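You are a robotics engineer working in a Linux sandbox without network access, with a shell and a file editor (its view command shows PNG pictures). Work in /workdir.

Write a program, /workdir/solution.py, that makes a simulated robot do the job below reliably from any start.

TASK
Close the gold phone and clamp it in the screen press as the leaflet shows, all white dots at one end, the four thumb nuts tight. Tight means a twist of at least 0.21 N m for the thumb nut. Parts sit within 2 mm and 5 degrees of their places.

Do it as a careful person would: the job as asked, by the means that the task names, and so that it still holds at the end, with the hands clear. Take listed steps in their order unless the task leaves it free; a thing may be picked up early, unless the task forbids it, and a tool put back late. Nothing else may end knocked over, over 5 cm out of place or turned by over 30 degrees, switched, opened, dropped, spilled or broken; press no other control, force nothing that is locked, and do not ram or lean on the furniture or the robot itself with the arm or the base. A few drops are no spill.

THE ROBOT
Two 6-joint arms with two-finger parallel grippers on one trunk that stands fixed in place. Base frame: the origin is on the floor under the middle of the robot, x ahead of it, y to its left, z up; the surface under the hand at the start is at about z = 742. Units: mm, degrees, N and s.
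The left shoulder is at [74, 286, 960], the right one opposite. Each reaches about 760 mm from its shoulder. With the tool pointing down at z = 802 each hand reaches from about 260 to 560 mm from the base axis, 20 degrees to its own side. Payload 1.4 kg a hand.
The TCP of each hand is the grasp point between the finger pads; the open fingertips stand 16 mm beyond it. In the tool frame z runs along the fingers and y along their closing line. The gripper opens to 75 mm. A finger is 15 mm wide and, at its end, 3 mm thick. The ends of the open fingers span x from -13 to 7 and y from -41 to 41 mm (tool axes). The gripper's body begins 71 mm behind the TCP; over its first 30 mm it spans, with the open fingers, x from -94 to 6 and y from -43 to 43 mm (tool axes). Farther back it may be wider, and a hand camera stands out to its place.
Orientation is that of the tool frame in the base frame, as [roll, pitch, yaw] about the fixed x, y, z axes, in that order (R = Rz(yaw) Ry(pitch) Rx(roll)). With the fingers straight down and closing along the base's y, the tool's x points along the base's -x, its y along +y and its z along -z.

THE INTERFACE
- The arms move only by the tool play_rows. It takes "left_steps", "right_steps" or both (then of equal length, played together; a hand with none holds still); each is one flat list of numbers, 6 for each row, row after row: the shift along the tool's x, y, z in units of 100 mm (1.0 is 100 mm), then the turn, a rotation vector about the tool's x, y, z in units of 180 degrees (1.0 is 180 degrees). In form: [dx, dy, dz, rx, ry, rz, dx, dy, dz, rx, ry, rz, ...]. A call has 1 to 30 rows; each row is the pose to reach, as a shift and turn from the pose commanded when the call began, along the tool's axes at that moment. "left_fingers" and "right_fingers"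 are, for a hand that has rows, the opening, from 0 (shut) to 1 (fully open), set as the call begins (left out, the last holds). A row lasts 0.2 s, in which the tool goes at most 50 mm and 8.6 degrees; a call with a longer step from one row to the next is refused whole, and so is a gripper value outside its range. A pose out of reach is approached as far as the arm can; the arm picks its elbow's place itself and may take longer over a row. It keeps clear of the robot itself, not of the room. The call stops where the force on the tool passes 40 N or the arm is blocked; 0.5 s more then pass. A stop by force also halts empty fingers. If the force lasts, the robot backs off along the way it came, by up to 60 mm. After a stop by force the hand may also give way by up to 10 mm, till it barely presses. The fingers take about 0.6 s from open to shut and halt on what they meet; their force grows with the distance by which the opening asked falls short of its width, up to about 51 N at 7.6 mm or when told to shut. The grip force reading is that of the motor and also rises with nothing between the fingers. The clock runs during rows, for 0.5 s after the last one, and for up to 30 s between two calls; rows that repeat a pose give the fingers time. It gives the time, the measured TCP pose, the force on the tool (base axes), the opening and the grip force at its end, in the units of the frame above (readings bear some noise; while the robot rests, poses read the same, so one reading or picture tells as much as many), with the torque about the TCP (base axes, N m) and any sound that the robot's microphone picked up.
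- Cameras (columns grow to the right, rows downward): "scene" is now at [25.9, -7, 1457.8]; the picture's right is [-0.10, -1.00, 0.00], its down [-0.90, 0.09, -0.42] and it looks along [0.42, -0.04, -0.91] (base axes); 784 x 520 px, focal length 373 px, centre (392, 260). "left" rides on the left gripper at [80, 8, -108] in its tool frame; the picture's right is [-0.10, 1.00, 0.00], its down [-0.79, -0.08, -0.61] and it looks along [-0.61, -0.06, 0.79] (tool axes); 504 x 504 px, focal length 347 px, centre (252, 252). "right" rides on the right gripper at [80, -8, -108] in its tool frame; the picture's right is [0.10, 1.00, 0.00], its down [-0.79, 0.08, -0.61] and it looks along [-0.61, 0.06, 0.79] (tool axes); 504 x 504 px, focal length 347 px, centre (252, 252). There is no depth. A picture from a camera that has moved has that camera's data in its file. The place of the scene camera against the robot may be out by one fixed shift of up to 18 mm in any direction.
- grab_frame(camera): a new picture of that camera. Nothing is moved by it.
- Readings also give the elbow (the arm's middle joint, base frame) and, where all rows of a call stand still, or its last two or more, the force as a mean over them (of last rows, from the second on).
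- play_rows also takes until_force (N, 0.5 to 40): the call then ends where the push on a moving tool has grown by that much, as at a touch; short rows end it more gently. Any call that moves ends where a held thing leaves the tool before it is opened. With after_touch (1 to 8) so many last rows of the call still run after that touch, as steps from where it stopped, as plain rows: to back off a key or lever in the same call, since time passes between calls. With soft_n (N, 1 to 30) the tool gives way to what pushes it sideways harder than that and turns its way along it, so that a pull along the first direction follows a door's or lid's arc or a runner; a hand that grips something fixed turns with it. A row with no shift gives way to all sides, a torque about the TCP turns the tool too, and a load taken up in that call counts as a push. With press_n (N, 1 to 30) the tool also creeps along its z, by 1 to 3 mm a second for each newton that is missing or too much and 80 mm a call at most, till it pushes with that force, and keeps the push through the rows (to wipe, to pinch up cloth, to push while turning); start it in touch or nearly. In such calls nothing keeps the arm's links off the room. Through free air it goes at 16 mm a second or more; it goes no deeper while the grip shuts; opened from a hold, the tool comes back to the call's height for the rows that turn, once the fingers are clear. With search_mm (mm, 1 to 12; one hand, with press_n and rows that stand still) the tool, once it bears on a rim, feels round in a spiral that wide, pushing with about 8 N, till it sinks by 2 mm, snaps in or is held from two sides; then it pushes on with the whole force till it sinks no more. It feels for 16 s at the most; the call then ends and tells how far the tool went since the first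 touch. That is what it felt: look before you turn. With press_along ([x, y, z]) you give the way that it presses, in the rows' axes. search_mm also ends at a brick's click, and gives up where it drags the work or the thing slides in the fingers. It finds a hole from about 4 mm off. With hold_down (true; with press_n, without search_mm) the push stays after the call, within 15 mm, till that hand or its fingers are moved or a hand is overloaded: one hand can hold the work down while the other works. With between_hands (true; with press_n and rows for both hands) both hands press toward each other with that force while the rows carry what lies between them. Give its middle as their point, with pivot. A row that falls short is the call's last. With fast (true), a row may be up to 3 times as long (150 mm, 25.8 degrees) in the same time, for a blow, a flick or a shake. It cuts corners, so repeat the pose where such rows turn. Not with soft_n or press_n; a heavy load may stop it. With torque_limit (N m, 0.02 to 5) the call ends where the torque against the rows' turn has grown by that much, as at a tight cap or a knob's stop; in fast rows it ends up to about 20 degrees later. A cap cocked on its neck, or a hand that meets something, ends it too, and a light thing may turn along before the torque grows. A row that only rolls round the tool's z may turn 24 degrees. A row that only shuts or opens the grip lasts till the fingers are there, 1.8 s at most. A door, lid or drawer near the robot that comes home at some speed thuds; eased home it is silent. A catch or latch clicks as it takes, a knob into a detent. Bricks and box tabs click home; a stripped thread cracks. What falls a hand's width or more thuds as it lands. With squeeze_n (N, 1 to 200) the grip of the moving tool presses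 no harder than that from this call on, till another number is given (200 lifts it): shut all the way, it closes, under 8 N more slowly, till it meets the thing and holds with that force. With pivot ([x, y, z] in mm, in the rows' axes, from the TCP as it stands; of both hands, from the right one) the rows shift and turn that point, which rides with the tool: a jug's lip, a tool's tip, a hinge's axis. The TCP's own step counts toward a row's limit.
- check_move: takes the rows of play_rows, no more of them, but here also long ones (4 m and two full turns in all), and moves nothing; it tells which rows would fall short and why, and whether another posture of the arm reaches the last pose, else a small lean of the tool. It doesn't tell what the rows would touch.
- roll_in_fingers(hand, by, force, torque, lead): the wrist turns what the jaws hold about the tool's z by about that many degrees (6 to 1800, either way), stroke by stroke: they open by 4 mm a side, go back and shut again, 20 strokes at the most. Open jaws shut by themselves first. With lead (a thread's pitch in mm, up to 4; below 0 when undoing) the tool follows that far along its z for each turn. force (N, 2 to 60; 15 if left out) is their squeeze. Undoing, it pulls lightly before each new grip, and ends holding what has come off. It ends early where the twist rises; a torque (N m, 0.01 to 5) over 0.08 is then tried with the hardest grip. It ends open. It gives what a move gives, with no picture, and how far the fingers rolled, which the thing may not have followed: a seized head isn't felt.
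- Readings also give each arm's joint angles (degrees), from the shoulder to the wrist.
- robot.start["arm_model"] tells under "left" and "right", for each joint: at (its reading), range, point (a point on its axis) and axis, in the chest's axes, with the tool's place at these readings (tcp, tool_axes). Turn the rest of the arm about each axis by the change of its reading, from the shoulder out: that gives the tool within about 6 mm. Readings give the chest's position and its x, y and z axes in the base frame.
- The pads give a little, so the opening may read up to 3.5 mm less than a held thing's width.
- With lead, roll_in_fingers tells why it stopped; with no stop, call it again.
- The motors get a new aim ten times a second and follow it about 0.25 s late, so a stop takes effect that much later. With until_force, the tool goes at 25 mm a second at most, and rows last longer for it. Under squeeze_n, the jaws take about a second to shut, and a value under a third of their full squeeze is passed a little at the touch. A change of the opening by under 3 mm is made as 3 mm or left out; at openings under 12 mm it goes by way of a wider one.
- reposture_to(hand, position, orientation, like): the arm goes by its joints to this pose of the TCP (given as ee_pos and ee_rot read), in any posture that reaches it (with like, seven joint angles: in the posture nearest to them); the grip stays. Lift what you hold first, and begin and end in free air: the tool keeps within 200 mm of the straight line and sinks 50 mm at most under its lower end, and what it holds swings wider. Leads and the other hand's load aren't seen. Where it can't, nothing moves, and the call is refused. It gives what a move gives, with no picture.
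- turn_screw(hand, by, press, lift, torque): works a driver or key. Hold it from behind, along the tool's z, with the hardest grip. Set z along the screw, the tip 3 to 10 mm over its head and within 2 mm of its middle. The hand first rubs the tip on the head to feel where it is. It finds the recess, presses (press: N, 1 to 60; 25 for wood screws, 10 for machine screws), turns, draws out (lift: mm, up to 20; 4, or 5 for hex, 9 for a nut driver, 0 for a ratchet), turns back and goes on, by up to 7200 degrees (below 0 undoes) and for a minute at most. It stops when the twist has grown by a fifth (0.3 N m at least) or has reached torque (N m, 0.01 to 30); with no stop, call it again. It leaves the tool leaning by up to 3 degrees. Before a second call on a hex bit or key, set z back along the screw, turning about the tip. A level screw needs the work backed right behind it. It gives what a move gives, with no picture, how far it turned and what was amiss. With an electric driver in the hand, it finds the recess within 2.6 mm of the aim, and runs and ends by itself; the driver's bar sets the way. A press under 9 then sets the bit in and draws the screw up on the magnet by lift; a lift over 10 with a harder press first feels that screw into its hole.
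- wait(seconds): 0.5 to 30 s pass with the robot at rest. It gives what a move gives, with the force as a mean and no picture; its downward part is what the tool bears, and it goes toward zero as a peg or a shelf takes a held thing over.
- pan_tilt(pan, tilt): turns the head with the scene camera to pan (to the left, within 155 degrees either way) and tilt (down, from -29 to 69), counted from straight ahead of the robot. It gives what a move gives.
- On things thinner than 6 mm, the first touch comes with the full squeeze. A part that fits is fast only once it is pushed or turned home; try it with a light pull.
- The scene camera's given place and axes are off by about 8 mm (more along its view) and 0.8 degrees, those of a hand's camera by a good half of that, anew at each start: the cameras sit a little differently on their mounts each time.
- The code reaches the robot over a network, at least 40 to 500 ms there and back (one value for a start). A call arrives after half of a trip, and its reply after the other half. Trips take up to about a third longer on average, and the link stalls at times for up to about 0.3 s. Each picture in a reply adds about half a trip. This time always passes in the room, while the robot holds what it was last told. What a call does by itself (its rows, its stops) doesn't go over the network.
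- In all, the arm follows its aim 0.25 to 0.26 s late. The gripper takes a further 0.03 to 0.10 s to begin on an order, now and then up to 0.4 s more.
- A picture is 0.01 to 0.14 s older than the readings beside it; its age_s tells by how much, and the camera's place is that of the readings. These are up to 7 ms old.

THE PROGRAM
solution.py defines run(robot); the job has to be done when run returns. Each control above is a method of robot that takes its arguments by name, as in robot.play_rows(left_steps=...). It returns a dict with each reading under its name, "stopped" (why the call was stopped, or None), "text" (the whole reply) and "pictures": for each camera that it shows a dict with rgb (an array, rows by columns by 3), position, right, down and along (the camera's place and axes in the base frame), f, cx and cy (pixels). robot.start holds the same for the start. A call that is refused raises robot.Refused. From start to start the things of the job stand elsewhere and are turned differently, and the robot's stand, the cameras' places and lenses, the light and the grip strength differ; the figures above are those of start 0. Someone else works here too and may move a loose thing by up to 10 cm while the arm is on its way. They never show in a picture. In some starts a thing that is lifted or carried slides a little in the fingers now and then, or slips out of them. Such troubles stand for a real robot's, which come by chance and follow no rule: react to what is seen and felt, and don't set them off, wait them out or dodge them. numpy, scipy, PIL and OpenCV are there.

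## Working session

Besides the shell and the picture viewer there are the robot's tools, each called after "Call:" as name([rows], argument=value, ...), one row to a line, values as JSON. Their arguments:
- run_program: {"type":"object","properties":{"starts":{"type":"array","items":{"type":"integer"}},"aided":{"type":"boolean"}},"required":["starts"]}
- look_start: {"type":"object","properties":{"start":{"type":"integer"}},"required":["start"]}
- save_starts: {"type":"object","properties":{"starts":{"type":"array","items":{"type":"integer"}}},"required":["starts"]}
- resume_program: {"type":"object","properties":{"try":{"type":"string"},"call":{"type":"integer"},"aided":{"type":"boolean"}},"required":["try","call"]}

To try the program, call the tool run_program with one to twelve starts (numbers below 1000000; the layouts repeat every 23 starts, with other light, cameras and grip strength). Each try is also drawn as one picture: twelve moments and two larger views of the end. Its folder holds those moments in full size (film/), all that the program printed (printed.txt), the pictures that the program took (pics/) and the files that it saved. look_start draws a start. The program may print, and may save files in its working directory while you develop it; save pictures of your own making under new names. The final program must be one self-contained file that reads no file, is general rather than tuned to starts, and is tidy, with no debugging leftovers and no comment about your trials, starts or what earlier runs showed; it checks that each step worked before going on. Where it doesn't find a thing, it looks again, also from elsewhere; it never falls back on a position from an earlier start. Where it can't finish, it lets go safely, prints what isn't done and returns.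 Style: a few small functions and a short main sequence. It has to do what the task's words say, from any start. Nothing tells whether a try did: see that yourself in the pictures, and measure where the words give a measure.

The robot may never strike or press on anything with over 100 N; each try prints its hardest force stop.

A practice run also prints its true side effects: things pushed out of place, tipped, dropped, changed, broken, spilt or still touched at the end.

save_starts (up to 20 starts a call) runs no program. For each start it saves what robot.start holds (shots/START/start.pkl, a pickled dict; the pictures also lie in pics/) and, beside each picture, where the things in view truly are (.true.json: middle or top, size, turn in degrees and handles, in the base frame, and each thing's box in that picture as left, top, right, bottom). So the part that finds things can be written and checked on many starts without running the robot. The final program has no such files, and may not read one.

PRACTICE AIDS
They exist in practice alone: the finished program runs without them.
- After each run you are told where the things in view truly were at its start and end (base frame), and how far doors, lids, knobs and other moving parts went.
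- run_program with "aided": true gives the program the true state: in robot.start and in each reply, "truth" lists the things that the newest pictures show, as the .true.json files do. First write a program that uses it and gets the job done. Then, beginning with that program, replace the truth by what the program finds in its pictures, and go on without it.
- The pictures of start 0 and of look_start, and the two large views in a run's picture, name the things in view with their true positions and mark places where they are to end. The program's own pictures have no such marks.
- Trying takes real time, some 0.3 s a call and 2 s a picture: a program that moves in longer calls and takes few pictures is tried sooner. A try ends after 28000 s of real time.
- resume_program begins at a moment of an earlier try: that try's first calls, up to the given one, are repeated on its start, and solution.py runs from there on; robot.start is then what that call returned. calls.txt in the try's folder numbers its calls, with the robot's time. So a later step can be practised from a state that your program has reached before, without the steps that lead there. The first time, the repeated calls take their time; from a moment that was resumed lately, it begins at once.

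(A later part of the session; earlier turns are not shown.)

View /workdir/pics/m.png

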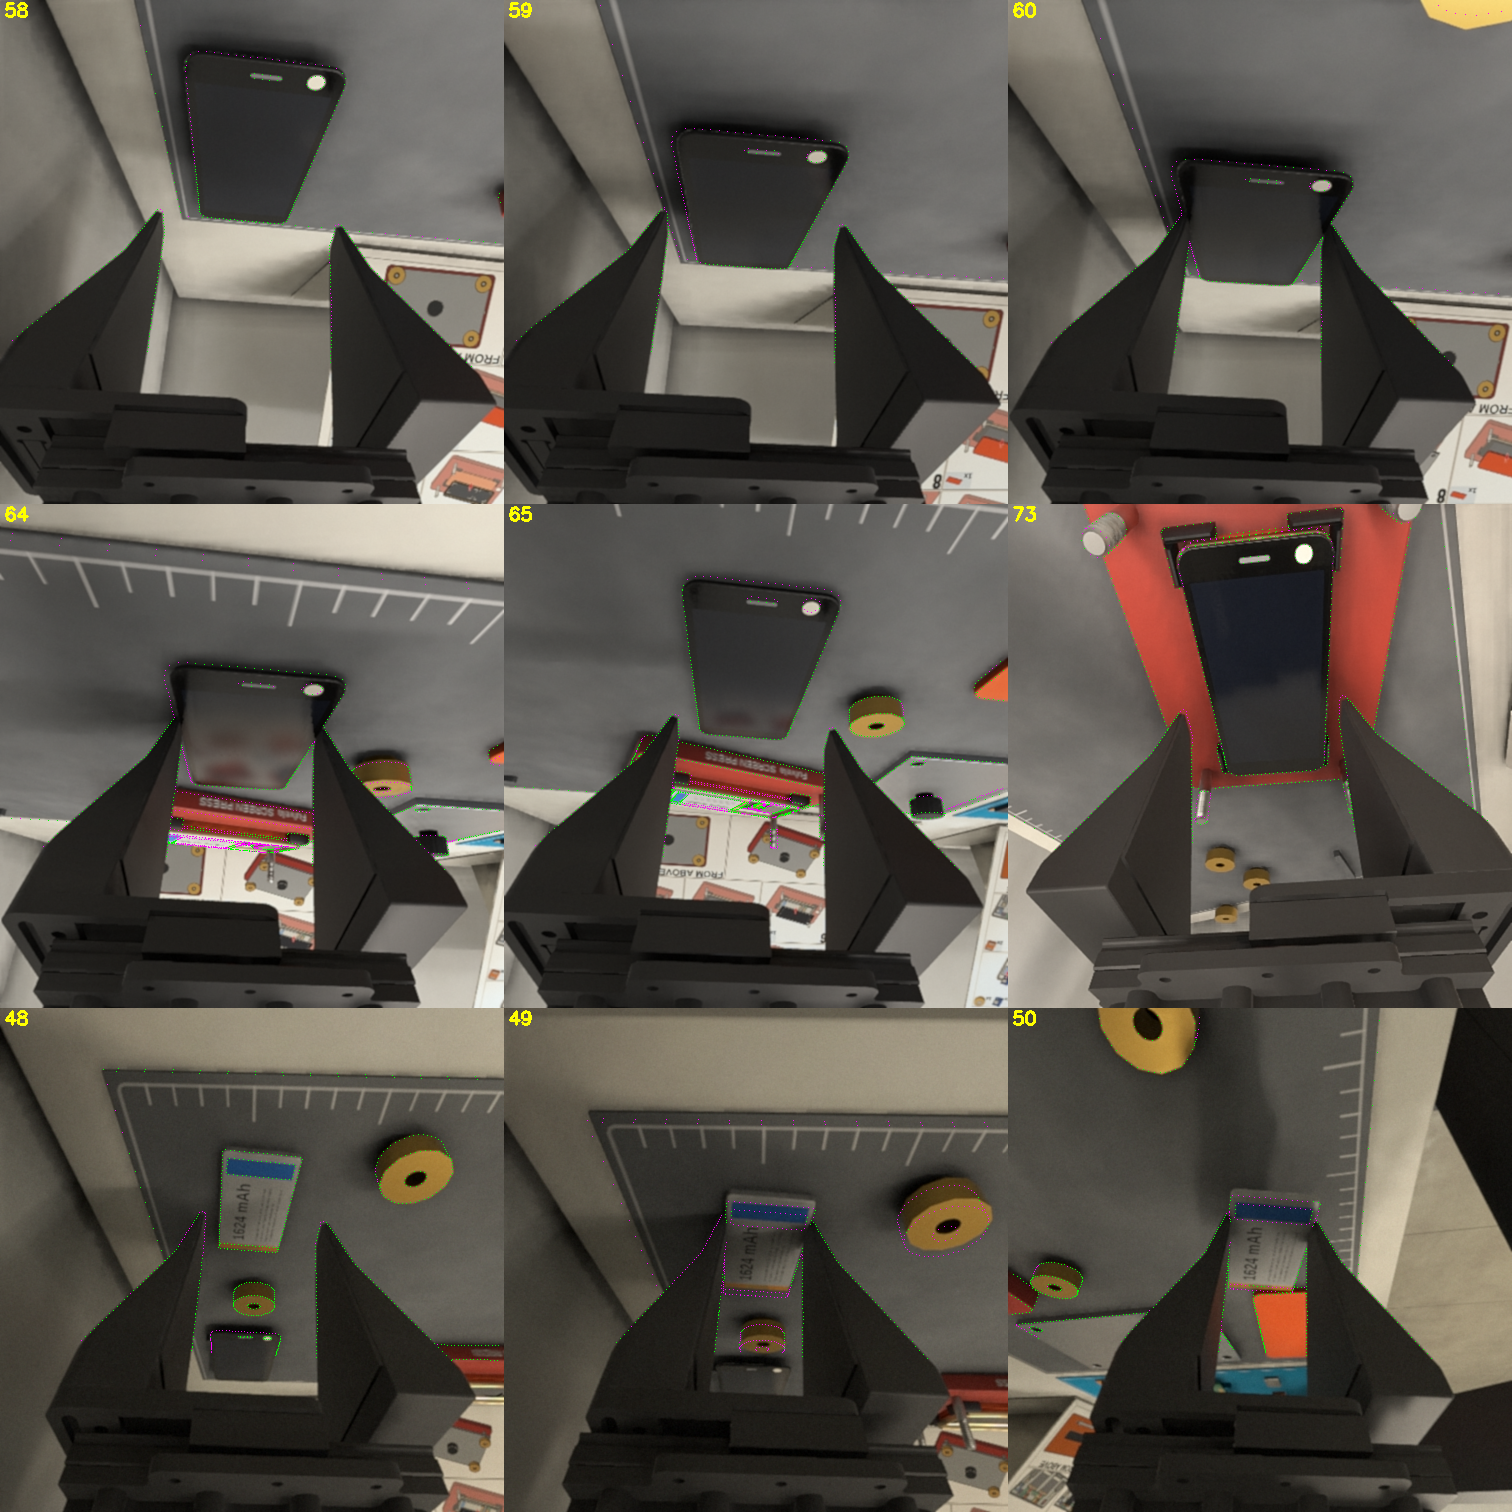

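```bash
cd /workdir && ls && wc -l s/*.py && cat s/a_geometry.py s/b_shapes.py s/c_belief.py
```

```text
G.json
ba.py
ba0.pkl
build.py
d2.py
dev.py
devhead.py
ed.py
errdata.py
fit.py
geo.py
mont.py
pics
resume.txt
runs
s
shots
solution.py
src
start0
sv.py
t1.py
t10.py
t2.py
t3.py
t4.py
t5.py
t6.py
t7.py
t8.py
t9.py
tab.py
tr.py
x1.py
x2.py
x3.py
x4.py
x5.py
  107 s/a_geometry.py
  112 s/b_shapes.py
   66 s/c_belief.py
  245 s/d_vision.py
  147 s/e_arm.py
   84 s/f_bench.py
  165 s/g_plan.py
   63 s/h_skills.py
  130 s/i_parts.py
  102 s/j_nuts.py
   44 s/z_main.py
 1265 total
"""Closes the gold phone and clamps it in the screen press.

Shape models are matched to the pictures. One Kalman filter holds the places of the parts and the errors of
the arms and cameras, so that every picture improves both. Units: mm, degrees, N and N m.
"""
import itertools

import cv2
import numpy as np
from numpy.linalg import inv, norm
from scipy import fft
from scipy.linalg import block_diag
from scipy.ndimage import gaussian_filter1d, maximum_filter1d
from scipy.spatial import ConvexHull
from scipy.spatial.transform import Rotation

X, Y, Z = 0, 1, 2
SURFACE = 742.0


class Trouble(Exception):
    """A step did not work out."""


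# ---------------------------------------------------------------- poses, singly or in stacks

def shift(x=0.0, y=0.0, z=0.0):
    place = np.stack(np.broadcast_arrays(x, y, z), -1)
    pose = np.zeros(place.shape[:-1] + (4, 4)) + np.eye(4)
    pose[..., :3, 3] = place
    return pose


def turn(axis, degrees):
    angle, i, j = np.radians(degrees), (axis + 1) % 3, (axis + 2) % 3
    pose = np.zeros(angle.shape + (4, 4)) + np.eye(4)
    pose[..., i, i] = pose[..., j, j] = np.cos(angle)
    pose[..., j, i], pose[..., i, j] = np.sin(angle), -np.sin(angle)
    return pose


def apply(pose, points):
    place = pose[:3, 3] if pose.ndim == 2 else pose[..., None, :3, 3]
    return np.asarray(points, float) @ pose[..., :3, :3].swapaxes(-1, -2) + place


def to_twist(pose):
    return np.r_[pose[:3, 3], np.degrees(Rotation.from_matrix(pose[:3, :3]).as_rotvec())]


def from_axes(axes, place):
    pose = shift(*place)
    pose[:3, :3] = axes
    return pose


def from_twist(twist):
    return from_axes(cv2.Rodrigues(np.radians(twist[3:]))[0], twist[:3])


def heading(pose):
    return np.degrees(np.arctan2(pose[1, 0], pose[0, 0]))


def tilt(pose):
    return np.degrees(np.arccos(min(1.0, pose[2, 2])))


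def levelled(pose, height):
    return shift(*pose[:2, 3], height) @ turn(Z, heading(pose))


def combinations(*choices):
    return np.array(list(itertools.product(*choices)), float).T


# ---------------------------------------------------------------- arm kinematics

SHOULDER = {"left": (60.0, 300.0, 960.0), "right": (60.0, -300.0, 960.0)}
CRANK, UPPER_ARM, FOREARM, WRIST, TOOL = 20.0, 264.0, 252.24, 74.0, (44.0, 0.0, 166.3)
AXES = (Z, Y, Y, Y, X, Z)
JOINT_LOW = np.array([-135.0, -80.0, 11.0, -70.0, -84.0, -115.0])
JOINT_HIGH = np.array([135.0, 112.0, 155.0, 98.0, 84.0, 115.0])


def link_steps(side, joints):
    """The steps from frame to frame: shoulder, six joints, tool."""
    offsets = ((0, 0, 0), (CRANK, 0, 0), (0, 0, UPPER_ARM), (0, 0, FOREARM), (0, 0, WRIST), (0, 0, 0))
    moving = [shift(*offsets[k]) @ turn(AXES[k], joints[..., k]) for k in range(6)]
    return [shift(*SHOULDER[side]), *moving, shift(*TOOL)]


def tool_pose(side, joints):
    return list(itertools.accumulate(link_steps(side, joints), np.matmul))[-1]


def joints_for(side, pose):
    """Joint angles for a tool pose; the elbow is straight where the arm is too short."""
    x, y, z = np.moveaxis(pose[..., :3, 3] - pose[..., :3, :3] @ TOOL - SHOULDER[side], -1, 0)
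    bearing = np.arctan2(y, x)
    hand = turn(Z, -np.degrees(bearing)) @ pose
    pitch = np.arctan2(hand[..., 0, 2], hand[..., 2, 2]) % (2 * np.pi)
    out, up = np.hypot(x, y) - CRANK - WRIST * np.sin(pitch), z - WRIST * np.cos(pitch)
    bend = np.arccos(np.clip((out ** 2 + up ** 2 - UPPER_ARM ** 2 - FOREARM ** 2) / (2 * UPPER_ARM * FOREARM), -1, 1))
    rise = np.arctan2(out, up) - np.arctan2(FOREARM * np.sin(bend), UPPER_ARM + FOREARM * np.cos(bend))
    swing, roll = -np.arcsin(np.clip(hand[..., 1, 2], -1, 1)), np.arctan2(hand[..., 1, 0], hand[..., 1, 1])
    return np.degrees(np.stack([bearing, rise, bend, pitch - rise - bend, swing, roll], -1))


# ---------------------------------------------------------------- shapes

class Solid:
    """A convex body of one colour. Upright faces are darker by `shade`; `trust` weighs its edges."""

    def __init__(self, corners, colour, shade=0.65, trust=1.0):
        self.corners, self.trust = np.array(corners, float), trust
        hull = ConvexHull(self.corners)
        self.planes, face = np.unique(hull.equations.round(6) + 0.0, axis=0, return_inverse=True)
        face, normals = face.ravel(), self.planes[:, :3]
        self.colours = np.outer(shade + (1 - shade) * np.abs(normals[:, 2]), colour)
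        self.edges = [(*self.corners[np.delete(hull.simplices[i], k)], normals[face[i]], normals[face[j]])
                      for i, near in enumerate(hull.neighbors) for k, j in enumerate(near) if face[i] < face[j]]

    def samples(self, spacing):
        """Rows of point, edge direction, the two face normals and weight."""
        printed = np.ptp(self.corners[:, 2]) < 0.25
        for a, b, one, other in self.edges:
            length = norm(b - a)
            if self.trust and length > 0.3 and not (printed and max(one[2], other[2]) < 0.9):
                count, weight = max(1, round(length / spacing)), self.trust * min(1, length / spacing)
                for k in range(count):
                    yield [*(a + (b - a) * (k + 0.5) / count), *((b - a) / length), *one, *other, weight]


class Shape:
    """Solids that move as one; the first is the main body."""

    def __init__(self, spacing, *solids):
        self.solids = solids
        self.samples = np.array([row for solid in solids for row in solid.samples(spacing)]).reshape(-1, 13)
        self.half, self.face = solids[0].corners.max(0)[:2], solids[0].corners[:, 2].max()


def prism(outline, low, high, colour, **look):
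    return Solid([(x, y, z) for x, y in outline for z in (low, high)], colour, **look)


def box(x0, x1, y0, y1):
    return np.array([(x0, y0), (x1, y0), (x1, y1), (x0, y1)], float)


def disc(x, y, radius, step=30):
    angle = np.radians(np.arange(0, 360, step))
    return np.stack([x + radius * np.cos(angle), y + radius * np.sin(angle)], 1)


def rounded(length, width, radius):
    angle = np.radians([90 * corner + 30 * k for corner in range(4) for k in range(4)])
    middles = np.repeat(CORNERS, 4, 0) * (np.array([length, width]) / 2 - radius)
    return middles + radius * np.stack([np.cos(angle), np.sin(angle)], 1)


def rim(outer, inner, low, high, colour, **look):
    return [prism([outer[k - 1], outer[k], inner[k], inner[k - 1]], low, high, colour, **look)
            for k in range(len(outer))]


def corner_guides(middle, half, leg, thick, low, high):
    x, y = half
    legs = box(x, x + thick, y - leg, y + thick), box(x - leg, x, y, y + thick)
    return [prism(one * corner + middle, low, high, BLACK, shade=0.9) for corner in CORNERS for one in legs]


def finger(side):
    tip = [(x, y, 16) for x in (7, -5) for y in (0, 2)]
    knee = [(6.5, 0, -11), (6.5, 7.3, -11), (-25, 0.8, -11), (-25, 7, -11)]
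    root = [(6.5, 3, -61), (6.5, 24, -61), (6.5, 24, -52), (-70, 3, -45), (-70, 24, -45), (-70, 3, -61)]
    return Shape(1.5, Solid(np.array(tip + knee) * (1, side, 1), CHARCOAL, shade=1),
                 Solid(np.array(knee + root) * (1, side, 1), CHARCOAL, shade=1, trust=0.3))


BLACK, CHARCOAL, WHITE, STEEL = (30, 30, 30), (45, 45, 45), (220, 218, 210), (170, 170, 170)
CORNERS = np.array([(1, 1), (-1, 1), (-1, -1), (1, -1)])
STUDS, STUD_TOP, GUIDE_TOP = CORNERS * (72.0, 45.0), 55.0, 24.0
BOARD_POCKET, BATTERY_POCKET = (-39.0, -3.0), (20.0, 0.0)
SHAPES = {
    "mat": Shape(10, prism(box(-175, 175, -277.5, 277.5), -2, 0, (105, 105, 105), shade=0.8, trust=0.3),
                 prism(box(-205, 440, -308, 295), -30, -2, WHITE, trust=0)),
    "base": Shape(3, prism(rounded(179.7, 121.5, 7.4), 3, 16, (165, 55, 50)),
                  prism(disc(-79, 0, 7.4), 16, 16.2, WHITE),
                  *corner_guides((0, 0), (62.9, 29.8), 16, 3.4, 16, GUIDE_TOP),
                  *[prism(disc(*stud, 4), 16, 36, (140, 90, 85), shade=0.8, trust=0) for stud in STUDS],
                  *[prism(disc(*stud, 4), 36, STUD_TOP, STEEL, shade=0.8, trust=0.6) for stud in STUDS]),
    "plate": Shape(3, prism(box(-84, 84, -56, 56), 0, 5, (190, 190, 195), shade=0.55),
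                   prism(disc(0, 0, 14), 12, 27, CHARCOAL),
                   *[prism(disc(*stud, 5), 5, 5.1, CHARCOAL) for stud in STUDS]),
    "pad": Shape(2.5, prism(rounded(123.8, 57.7, 6.4), 0, 5, (235, 95, 45), shade=0.75)),
    "screen": Shape(2.5, prism(rounded(123.8, 57.7, 6.4), 1.2, 3, (42, 42, 42), shade=0.9, trust=0.6),
                    prism(disc(-56, 18, 3.3), 3, 3.1, WHITE, trust=3),
                    prism(box(-57, -55.1, -5.6, 5.6), 3, 3.1, (150, 150, 150), trust=2)),
    "phone": Shape(2.5, prism(rounded(123.5, 57.5, 7), 1, 1.1, (150, 125, 85), trust=0),
                   *rim(rounded(124, 58, 7), rounded(120.4, 54.4, 5.2), 1.2, 6.4, (200, 170, 115), shade=0.42, trust=0.6),
                   prism(rounded(116, 49.7, 3), 1.1, 1.3, (85, 85, 87), trust=0.3),
                   prism(disc(-52, 22, 3), 1.3, 1.5, WHITE),
                   *corner_guides(BOARD_POCKET, (15.5, 18.5), 7, 1.6, 1.3, 2.2),
                   *corner_guides(BATTERY_POCKET, (34.6, 17.5), 10, 1.6, 1.3, 2.2)),
    "battery": Shape(2, prism(box(-33.8, 33.8, -16.9, 16.9), 0.7, 4, (175, 175, 178)),
                     prism(box(21, 29.7, -14.8, 14.8), 4, 4.1, (60, 120, 205)),
                     prism(box(-33.8, -29, -16.9, 16.9), 4, 4.1, (205, 135, 55))),
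    "nut": Shape(1.5, prism(disc(0, 0, 13.9, 15), 5, 15, (170, 130, 55), shade=0.6),
                 prism(disc(0, 0, 4.3), 15, 15.1, (30, 22, 10), trust=0.7)),
    "board": Shape(1.5, prism(box(-14.6, 14.6, -17.8, 17.8), 0, 2.2, (35, 85, 50)),
                   prism(box(-12.9, 5.2, -16.3, 16.3), 2.2, 4, (140, 140, 138)),
                   prism(box(8.3, 13.8, -7.1, 7.1), 2.2, 2.7, (200, 110, 45))),
}
SYMMETRY = {"pad": 180, "plate": 180, "nut": 8}
FINGERS = {side: finger(side) for side in (1, -1)}
PALM = Shape(1, prism(box(-94, 9, -90, 90), -100, -55, CHARCOAL, trust=0))
DECK = Shape(1, prism(box(-200, 178, -455, 455), 870, 895, CHARCOAL, trust=0))


# ---------------------------------------------------------------- belief

class Node:
    """A frame that hangs on a parent frame; `error` is what the pictures have taught about it."""

    def __init__(self, belief, parent, local, sigma, shape=None, kind="robot"):
        self.belief, self.shape, self.kind = belief, shape, kind
        self.rows = slice(len(belief.cov), len(belief.cov) + 6)
        belief.nodes.append(self)
        belief.cov = np.pad(belief.cov, (0, 6))
        self.seen = self.match = 0.0
        self.hang(parent, local, sigma)

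    @property
    def pose(self):
        own = self.local @ self.error
        return self.parent.pose @ own if self.parent else own

    def hang(self, parent, local, sigma):
        self.parent, self.local, self.error = parent, local, np.eye(4)
        self.forget(1.0, sigma)

    def hand_over(self, parent, sigma):
        self.hang(parent, inv(parent.pose) @ self.pose, sigma)

    def forget(self, share, sigma):
        """Lets a share of what was learnt fade back to zero, give or take `sigma`."""
        kept = np.sqrt(1 - share)
        self.error = from_twist(kept * to_twist(self.error))
        self.belief.cov[self.rows] *= kept
        self.belief.cov[:, self.rows] *= kept
        self.doubt(np.sqrt(share) * np.array(sigma))

    def doubt(self, sigma):
        self.belief.cov[self.rows, self.rows] += np.diag(np.square(sigma))

    def jacobian(self, frame):
        """How all errors move this node, as a twist in `frame`."""
        result, back, node = np.zeros((6, len(self.belief.cov))), inv(frame), self
        while node:
            pose = back @ node.pose
            result[:, node.rows] = np.kron(np.eye(2), pose[:3, :3])
            result[:3, node.rows][:, 3:] = np.radians(np.cross(pose[:3, 3], pose[:3, :3].T).T)
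            node = node.parent
        return result


class Belief:
    """All frames and the joint covariance of their errors."""

    def __init__(self):
        self.nodes, self.cov = [], np.zeros((0, 0))

    def save(self):
        return self.cov.copy(), [(node.parent, node.local, node.error) for node in self.nodes]

    def restore(self, saved):
        self.cov = saved[0].copy()
        for node, state in zip(self.nodes, saved[1]):
            node.parent, node.local, node.error = state

    def nudge(self, change):
        for node in self.nodes:
            node.error = node.error @ from_twist(change[node.rows])
```

```bash
cd /workdir && cat s/d_vision.py s/e_arm.py
```

```text
# ---------------------------------------------------------------- matching shapes to a picture

CHANNELS = np.float32([[0.3, 0.5, 0.2], [1.0, -1.0, 0.0], [0.5, 0.5, -1.0]])
WIDE = ((4, 16), (2, 6), (1, 4), (1, 3))
NEAR = ((2, 9), (1, 4), (1, 3))
FINE = ((1, 6), (1, 3))
SHINY = ("plate", "screen", "nut")
GOOD_MATCH = 0.45


class View:
    """A picture, in brightness and two colour differences, and the node of its camera."""

    def __init__(self, picture, camera):
        rgb = picture["rgb"].astype(np.float32)
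        self.camera, self.focal = camera, picture["f"]
        self.centre, self.size = np.array([picture["cx"], picture["cy"]]) - 0.5, np.array(rgb.shape[1::-1])
        self.rgb = rgb  #DEV
        some = rgb[::6, ::6].reshape(-1, 3) + 1
        tint = some / some.mean(1, keepdims=True)
        grey = np.median(tint[np.ptp(tint, axis=1) <= max(0.35, np.ptp(tint, axis=1).min())], 0)
        image = rgb / grey @ CHANNELS.T
        self.levels = {step: cv2.GaussianBlur(image, (0, 0), blur) for step, blur in ((1, 0.6), (2, 1.6), (4, 3.4))}

    def project(self, points):
        local = apply(inv(self.camera.pose), points)
        return local[..., :2] / np.maximum(local[..., 2:], 1e-3) * self.focal + self.centre, local[..., 2]

    def inside(self, pixels, border=0):
        return ((pixels > border) & (pixels < self.size - 1 - border)).all(-1)

    def sample(self, pixels, step=1):
        u, v = np.moveaxis(np.clip(pixels, -1e4, 1e4).astype(np.float32), -1, 0)
        return cv2.remap(self.levels[step], u, v, cv2.INTER_LINEAR, borderMode=cv2.BORDER_REPLICATE)

    def cast(self, things, pixels):
        """Colour, depth and index of the thing that each pixel should show."""
        rays = np.c_[(pixels.reshape(-1, 2) - self.centre) / self.focal, np.ones(pixels.size // 2)]
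        u, v = rays[:, 0].copy(), rays[:, 1].copy()
        colour, depth, owner = np.full(rays.shape, 150.0), np.full(len(rays), np.inf), np.full(len(rays), -1)
        camera = self.camera.pose
        for index, thing in enumerate(things):
            eye = inv(thing.pose) @ camera
            back = inv(eye)
            for solid in thing.shape.solids:
                corners = apply(back, solid.corners)
                at = corners[:, :2] / np.maximum(corners[:, 2:], 1e-3)
                low, high = (at.min(0), at.max(0)) if corners[:, 2].min() > 1 else ((-9, -9), (9, 9))
                near = np.flatnonzero((u >= low[0]) & (u <= high[0]) & (v >= low[1]) & (v <= high[1]))
                if not len(near) or corners[:, 2].max() < 1:
                    continue
                slope = rays[near] @ (solid.planes[:, :3] @ eye[:3, :3]).T + 1e-12
                reach = -(solid.planes @ eye[:, 3]) / slope
                entry = np.where(slope < 0, reach, -np.inf)
                first = entry.max(1)
                hit = (first < np.where(slope > 0, reach, np.inf).min(1)) & (first > 0) & (first < depth[near])
                near = near[hit]
                colour[near], depth[near], owner[near] = solid.colours[entry[hit].argmax(1)], first[hit], index
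        shape = pixels.shape[:-1]
        return (colour @ CHANNELS.T).reshape(*shape, 3), depth.reshape(shape), owner.reshape(shape)


class Edges:
    """The edge points that a view should show, and how well the picture matches at offsets across each."""

    def __init__(self, view, things, wanted, step, reach):
        self.step, self.offsets = step, np.arange(-2 * reach, 2 * reach + 1) * step / 2
        self.gather(view, wanted)
        self.keep(view.inside(self.pixels, 3 * step) & (self.depth > 20))
        self.keep(view.cast(things, self.pixels)[1] > self.depth - 0.3)
        self.expect(view, things, wanted)
        if len(self.owner):
            self.compare(view, reach)

    def keep(self, mask):
        for name in ("owner", "shiny", "weight", "pixels", "depth", "normal", "jacobian"):
            setattr(self, name, getattr(self, name)[mask])

    def gather(self, view, wanted):
        columns = [self.outline(view, thing) for thing in wanted]
        self.owner = np.repeat(np.arange(len(wanted)), [len(column[0]) for column in columns])
        self.shiny = np.array([thing.kind in SHINY for thing in wanted])[self.owner]
        *plain, blocks = zip(*columns)
        self.pixels, self.depth, self.normal, self.weight = map(np.concatenate, plain)
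        self.jacobian = block_diag(*blocks)

    def outline(self, view, thing):
        """Pixel, depth, normal, weight and shift per twist for a thing's silhouette and sharp edges."""
        pose, rows = inv(view.camera.pose) @ thing.pose, thing.shape.samples
        sight = inv(pose)[:3, 3] - rows[:, :3]
        one, other = (sight * rows[:, 6:9]).sum(1) > 0, (sight * rows[:, 9:12]).sum(1) > 0
        rows = rows[(one != other) | (one & ((rows[:, 6:9] * rows[:, 9:12]).sum(1) < 0.5))][::self.step]
        local, direction = apply(pose, rows[:, :3]), rows[:, 3:6] @ pose[:3, :3].T
        depth = np.maximum(local[:, 2:], 1)
        flat = local[:, :2] / depth
        along = direction[:, :2] - flat * direction[:, 2:]
        length = norm(along, axis=1) + 1e-9
        normal = along[:, ::-1] * (1, -1) / length[:, None]
        pull = np.c_[normal, -(flat * normal).sum(1)] * view.focal / depth @ pose[:3, :3]
        weight = rows[:, 12] * np.minimum(1, length * np.minimum(1, view.focal / depth[:, 0]))
        jacobian = np.c_[pull, np.radians(np.cross(rows[:, :3], pull))]
        return flat * view.focal + view.centre, depth[:, 0], normal, weight, jacobian

    def expect(self, view, things, wanted):
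        across = np.arange(-9.5, 10) * self.step / 2
        colour, _, owner = view.cast(things, self.pixels[:, None] + across[:, None] * self.normal[:, None])
        slope = np.diff(colour, axis=1)
        contrast = norm(slope[:, 9], axis=1)
        masks = [index for index, thing in enumerate(things) if thing.kind == "robot" and thing not in wanted]
        good = (contrast > 12) & ~np.isin(owner, masks).any(1)
        self.weight = self.weight * np.minimum(1, contrast / 70) ** 2
        self.keep(good)
        self.pattern = gaussian_filter1d(slope[good], 2.2, axis=1, mode="constant")[:, 3:-3]

    def compare(self, view, reach):
        """Correlates with the pattern; on shiny things also with reversed brightness, at colour edges by hue alone."""
        across = np.arange(-2 * reach - 6.5, 2 * reach + 7) * self.step / 2
        line = self.pixels[:, None] + across[:, None] * self.normal[:, None]
        along = (self.normal[:, ::-1] * (1, -1))[:, None] * self.step
        slope = np.diff(sum(view.sample(line + k * along, self.step) for k in (-1.3, 0, 1.3)) / 3, axis=1)
        window = np.exp(-0.5 * (np.arange(-6, 7) / 4.0) ** 2)
        slide = np.lib.stride_tricks.sliding_window_view
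        cross = np.einsum("nsck,nkc->nsc", slide(slope, 13, axis=1), self.pattern * window[:, None])
        own, seen = (window @ self.pattern ** 2)[:, None], slide(slope ** 2, 13, axis=1) @ window

        def correlation(weights):
            size = np.abs(weights)
            return cross @ weights / np.sqrt((own @ size + 4) * ((seen + 0.06 * own) @ size + 4))

        self.score = np.max([correlation((1, 1, 1)), 0.8 * correlation((-1, 1, 1)) * self.shiny[:, None],
                             0.9 * correlation((0, 1, 1)) * (own @ (0, 1, 1) > 250)], 0)

    def rough(self, prior):
        """The offsets, within a few sigma of the prior, that lay the most edges on good matches."""
        rng = np.random.default_rng(0)
        pick = rng.permutation(len(self.owner))[:350]
        modes, sizes, _ = np.linalg.svd(self.jacobian @ np.linalg.cholesky(prior), full_matrices=False)
        modes = (modes * sizes)[:, :10]
        count = modes.shape[1]
        mean, spread = np.zeros(count), np.eye(count)
        for width in (9, 7, 5, 5, 3, 1):
            table = np.pad(maximum_filter1d(np.clip(self.score[pick], 0, 1) ** 3, width, axis=1), ((0, 0), (1, 1)))
            tries = np.vstack([mean, rng.multivariate_normal(mean, spread, 1200)])
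            cell = np.clip((tries @ modes[pick].T - self.offsets[0]) * 2 / self.step + 1.5, 0, table.shape[1] - 1)
            gain = table[np.arange(len(pick)), cell.astype(int)] @ self.weight[pick] / self.weight[pick].sum()
            best = tries[np.argsort(0.003 * (tries ** 2).sum(1) - gain)[:50]]
            mean, spread = best[:4].mean(0), np.cov(best.T) + 1e-5 * np.eye(count)
        return modes @ best[0]

    def nearest(self, expected, width):
        """Offset and quality of the best match near the expected offset of each edge."""
        score, rows = self.score, np.arange(len(self.score))
        peak = (score[:, 1:-1] >= score[:, :-2]) & (score[:, 1:-1] > score[:, 2:])
        distance = (self.offsets[1:-1] - expected[:, None]) / width
        k = (np.clip(score[:, 1:-1], 0, 1) ** 2 * peak / (1 + distance ** 2)).argmax(1) + 1
        a, b, c = score[rows, k - 1], score[rows, k], score[rows, k + 1]
        fraction = np.clip(0.5 * (a - c) / np.minimum(a - 2 * b + c, -1e-9), -0.5, 0.5)
        return self.offsets[k] + fraction * self.step / 2, np.clip((b - 0.4) / 0.35, 0, 1) * peak[rows, k - 1]

    def fit(self, prior, moved, expected, weight):
        """Robust least squares. Gives the gain, the pull on the prior and how well each edge matches."""
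        for width in np.array([2.0, 1.4, 1.0, 0.7, 0.7]) * self.step:
            offset, quality = self.nearest(expected, 1.5 * width)
            trust = weight * quality / (1 + ((offset - expected) / width) ** 2) ** 2 / self.step ** 2
            information = self.jacobian.T @ (self.jacobian * trust[:, None])
            damping = inv(np.eye(len(prior)) + information @ prior)
            pull = damping @ (self.jacobian.T @ (trust * offset) + information @ moved)
            expected = self.jacobian @ (prior @ pull - moved)
        return damping @ information, pull, quality * (np.abs(offset - expected) < 1.3 * self.step)


def align(view, things, wanted, schedule):
    """Updates the belief so that the edges of `wanted` fit the picture, and notes how well each one does."""
    belief = view.camera.belief
    total, counted, learnt = np.zeros(len(belief.cov)), np.ones(len(wanted)), 0.0
    jitter = np.diag(np.tile(np.square([0.15, 0.15, 0.3, 0.3, 0.3, 0.15]), len(wanted)))
    for thing in wanted:
        thing.seen = thing.match = 0.0
    for step, reach in schedule:
        edges = Edges(view, things, wanted, step, reach)
        if len(edges.owner) < 10:
            continue
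        relative = np.vstack([thing.jacobian(thing.pose) - view.camera.jacobian(thing.pose) for thing in wanted])
        lever = belief.cov @ relative.T
        prior = relative @ lever + jitter
        expected = edges.rough(prior) if (step, reach) == schedule[0] else np.zeros(len(edges.owner))
        gain, pull, good = edges.fit(prior, relative @ total, expected, edges.weight * counted[edges.owner])
        belief.nudge(lever @ pull - total)
        total, learnt = lever @ pull, lever @ gain @ lever.T
        for index, thing in enumerate(wanted):
            weight = edges.weight * (edges.owner == index)
            thing.seen, thing.match = weight.sum(), weight @ good / (weight.sum() + 1e-9)
            counted[index] = step > 1 or (thing.match > 0.3 and thing.seen > 5)
    belief.cov = belief.cov - learnt
    belief.cov = (belief.cov + belief.cov.T) / 2


# ---------------------------------------------------------------- finding shapes in a picture

def features(image):
    """Colour slopes and hue, scaled so that faint and strong ones count almost alike."""
    image = cv2.GaussianBlur(np.float32(image), (0, 0), 0.9)
    slopes = np.dstack([cv2.Sobel(image, -1, 1, 0), cv2.Sobel(image, -1, 0, 1)])
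    hue = image[..., 1:] / (image[..., :1] + 20)
    return (slopes / np.sqrt((slopes ** 2).sum(2, keepdims=True) + 40 ** 2),
            hue / np.sqrt((hue ** 2).sum(2, keepdims=True) + 0.25 ** 2))


def ground_pixels(view, middle, cells, cell):
    span = np.arange(-cells, cells + 1) * cell
    return view.project(middle + np.dstack([*np.meshgrid(span, span), np.zeros((len(span), len(span)))]))[0]


def likely_poses(view, thing, ground, others, radius, count):
    """Likeness and pose where the picture, seen from above, looks most like a thing, within `radius` of it."""
    start, shape, first = thing.pose[:3, 3], thing.shape, heading(thing.pose) - SYMMETRY.get(thing.kind, 0) / 2
    cell = max(1.0, norm(shape.half) / 45, radius / 220)
    middle, small, large = start + (0, 0, shape.face), int(norm(shape.half) / cell) + 5, int(radius / cell)
    pixels, patch = ground_pixels(view, middle, large + small, cell), ground_pixels(view, middle, small, cell)
    free = view.inside(pixels, 2) & (view.cast(others, pixels)[2] < 0)
    free = cv2.erode(np.float32(free), np.ones((3, 3)))[..., None]
    slopes, hue = features(view.sample(pixels))
    size = [fft.next_fast_len(len(pixels), True)] * 2
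    spectrum = fft.rfft2(np.dstack([slopes, hue, (hue ** 2).sum(2), np.ones_like(free)]) * free, size, (0, 1))
    peaks = []
    for angle in first + np.arange(0, SYMMETRY.get(thing.kind, 360), 4 if small > 30 else 8):
        thing.local = inv(thing.parent.pose) @ shift(*start) @ turn(Z, angle)
        colour, _, owner = view.cast([thing, *ground], patch)
        slopes, hue = features(colour)
        body = np.float32(owner == 0)
        slopes *= cv2.dilate(body, np.ones((5, 5)))[..., None]
        body = 0.3 * body[..., None] / (body.sum() + 1)
        kernel = np.dstack([slopes / ((slopes ** 2).sum() + 1), 2 * hue * body, -body, -(hue ** 2 * body).sum(2)])
        product = (spectrum * fft.rfft2(kernel, size, (0, 1)).conj()).sum(2)
        score = np.float32(fft.irfft2(product, size)[:2 * large + 1, :2 * large + 1])
        y, x = np.nonzero(score == cv2.dilate(score, np.ones((9, 9))))
        peaks += [(score[y[k], x[k]], x[k] - large, y[k] - large, angle) for k in np.argsort(-score[y, x])[:count]]
    found = []
    for likeness, x, y, angle in sorted(peaks, reverse=True):
        pose = shift(cell * x, cell * y) @ shift(*start) @ turn(Z, angle)
        if len(found) < count and all(norm(to_twist(inv(other) @ pose)) > 15 for _, other in found):
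            found.append((likeness, pose))
    return found


# ---------------------------------------------------------------- arms

FRICTION = np.array([0.28, 1.0, 0.6, 0.7, 0.62, 0.5])
JOINT_SIGMAS = (1.0, 1.5, 2.0, 3.5, 3.5, 3.5)
SLACK = (0.6, 0.6, 0.6, 0.15, 0.15, 0.15)
PARKED = {"left": (35.0, -16.0, 104.0, 92.0, 0.0, 0.0), "right": (30.0, -33.0, 108.0, 93.0, 0.0, 0.0)}
STIFFNESS = np.array([24.4, 24.4, 24.4, 3.0, 3.0, 3.0])
IDLE = FRICTION * 0.3
ROUGHNESS = (0.12, 0.1, 0.2, 0.1, 0.06, 0.03)
HEED = np.array([1, 1, 0.5, 0.4, 0.4, 0.8])
FULL_OPENING = 75.0


def camera_pose(picture):
    u, _, v = np.linalg.svd(np.stack([picture["right"], picture["down"], picture["along"]], 1))
    return from_axes(u @ v, picture["position"])


class Arm:
    """One arm: its readings, its learnt errors and its basic moves."""

    def __init__(self, robot, side, room):
        self.robot, self.side, self.links = robot, side, []
        joint_sigmas = [(0.3, 0.3, 0.3, *(0.1 + sigma * np.eye(3)[axis])) for axis, sigma in zip(AXES, JOINT_SIGMAS)]
        for sigma in ((6, 6, 6, 0.7, 0.7, 0.7), *joint_sigmas, SLACK):
            self.links.append(Node(room.belief, (self.links or [room])[-1], np.eye(4), sigma))
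        self.tool = self.links[-1]
        self.tool.shape = PALM
        self.fingers = [Node(room.belief, self.tool, np.eye(4), (0.1, 0.15, 0.1, 0.1, 0.1, 0.1), FINGERS[way])
                        for way in (1, -1)]
        self.read(robot.start)
        mount = inv(self.measured) @ camera_pose(robot.start["pictures"][side])
        self.camera = Node(room.belief, self.tool, mount, (3, 3, 5, 0.4, 0.4, 0.4))
        self.command, self.pictured, self.weight = self.measured, self.joints, 0.0

    def read(self, reply):
        axes = Rotation.from_euler("xyz", reply[self.side + "_ee_rot"], degrees=True).as_matrix()
        self.measured = from_axes(axes, reply[self.side + "_ee_pos"])
        self.joints = joints_for(self.side, self.measured)
        self.opening = reply[self.side + "_gripper_width"]
        self.twist = reply[self.side + "_torque"][2]
        for link, step in zip(self.links, link_steps(self.side, self.joints)):
            link.local = step
        for node, way in zip(self.fingers, (1, -1)):
            node.local = shift(y=way * self.opening / 2)

    @property
    def aim(self):
        return joints_for(self.side, self.command)

    def frames(self, joints):
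        """Where the links truly are at these joint readings."""
        steps = [step @ link.error for step, link in zip(link_steps(self.side, joints), self.links)]
        return list(itertools.accumulate(steps, np.matmul))

    def solve(self, poses, rounds=6):
        """The joint readings at which the tool is truly at these poses."""
        offsets = np.array([to_twist(link.error)[3 + axis] for link, axis in zip(self.links[1:], AXES)])
        nominal = poses
        for _ in range(rounds):
            joints = joints_for(self.side, nominal)
            nominal = tool_pose(self.side, joints) @ inv(self.frames(joints - offsets)[-1]) @ poses
        return joints_for(self.side, nominal) - offsets

    def play(self, path, **options):
        """Plays joint angles as rows. Tells why it stopped early, if it did."""
        poses = tool_pose(self.side, np.clip(path, JOINT_LOW - (2, 2, 6, 2, 2, 2), JOINT_HIGH + 2))
        for first in range(0, len(poses), 30):
            part = poses[first:first + 30]
            rows = np.array([to_twist(step) for step in inv(self.command) @ part]) / np.repeat((100, 180), 3)
            reply = self.robot.play_rows(**{self.side + "_steps": rows.ravel().tolist()}, **options)
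            self.read(reply)
            self.command = part[-1]
            if reply["stopped"] or "out of reach" in reply["text"]:
                self.command = self.measured
                return reply["stopped"] or "out of reach"
        return None

    def spaced(self, waypoints, pace, swing=7.5):
        """Fills in joint angles so that the tool goes at most `pace` mm and `swing` degrees a row."""
        path = []
        for a, b in zip(waypoints, waypoints[1:]):
            poses = tool_pose(self.side, np.linspace(a, b, 5))
            steps = 4 * np.array([to_twist(step) for step in inv(poses[:-1]) @ poses[1:]])
            count = int(max(norm(steps[:, :3], axis=1).max() / pace, norm(steps[:, 3:], axis=1).max() / swing)) + 1
            path += list(np.linspace(a, b, count + 1)[1:])

    def follow(self, waypoints, pace=35.0, swing=7.5, **options):
        """Moves through joint angles, aiming ahead of each joint by most of what its friction holds it back."""
        path = self.spaced([self.joints, *waypoints], pace, swing)
        ahead = path + self.sag() + 0.7 * FRICTION * np.clip(np.diff([self.joints, *path], axis=0) / 0.1, -1, 1)
        fast = swing > 8
        rows = self.spaced([self.aim, *ahead], *((140, 25.5) if fast else (48, 8.4)))
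        stop = self.play([self.aim, *rows] if "squeeze_n" in options else rows, fast=fast, **options)
        if stop and "torque" not in stop:
            raise Trouble(f"the {self.side} arm was stopped: {stop}")
        return not stop

    def miss(self, pose):
        """Shift and turn, in the room's axes, from where the tool truly is to a pose."""
        tool = self.tool.pose
        return np.r_[pose[:3, 3] - tool[:3, 3], to_twist(pose @ inv(tool))[3:]]

    def lever(self):
        """The tool's shift and turn for a degree of each joint."""
        return 10 * np.array([self.miss(pose) for pose in self.frames(self.joints + 0.1 * np.eye(6))[-1]]).T

    def sag(self):
        """How far the aim has to lead the joints to bear the weight in the hand."""
        return self.weight * self.lever()[2] / STIFFNESS

    def ease(self, joints):
        stop = self.play(joints + np.outer((0.55, 0.2, 0), self.aim - joints))
        if stop:
            raise Trouble(f"the {self.side} arm was stopped: {stop}")

    def correction(self, miss):
        """Joint changes that make up for a miss with as few joints as will do, since each one sticks and slips."""
        used = combinations(*[(0, 1)] * 6).T
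        levers, wanted = self.lever() * HEED[:, None] * used[:, None], (miss * HEED)[:, None]
        changes = np.linalg.solve(levers.swapaxes(1, 2) @ levers + 0.2 * np.eye(6), levers.swapaxes(1, 2) @ wanted)
        cost = ((levers @ changes - wanted) ** 2 + 0.2 * changes ** 2).sum((1, 2)) + used @ ROUGHNESS
        return changes[cost.argmin(), :, 0]

    def steer(self, pose, tolerance, tries=12):
        """Goes straight to a pose and corrects the aim until the readings agree. Tells whether they do."""
        if norm(self.miss(pose)) > 7:
            self.follow([self.solve(pose)], pace=5)
        for _ in range(tries):
            miss = self.miss(pose)
            dev_log("    steer", miss)  #DEV
            if norm(miss * HEED) < tolerance:
                return True
            change, lag = self.correction(np.clip(miss, -4, 4)), self.aim - self.joints - self.sag()
            way = np.sign(change.round(6))
            lag = np.where(way, way * np.maximum(way * lag, 0.6 * FRICTION) + 0.8 * change, np.clip(lag, -IDLE, IDLE))
            self.ease(self.joints + self.sag() + np.clip(lag, -FRICTION - 1.2, FRICTION + 1.2))
        return False

    def fingers_to(self, opening, squeeze=200.0):
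        return {self.side + "_fingers": min(1.0, opening / FULL_OPENING), "squeeze_n": squeeze}

    def grip(self, opening, squeeze=200.0):
        self.play([self.aim], **self.fingers_to(opening, squeeze))
```

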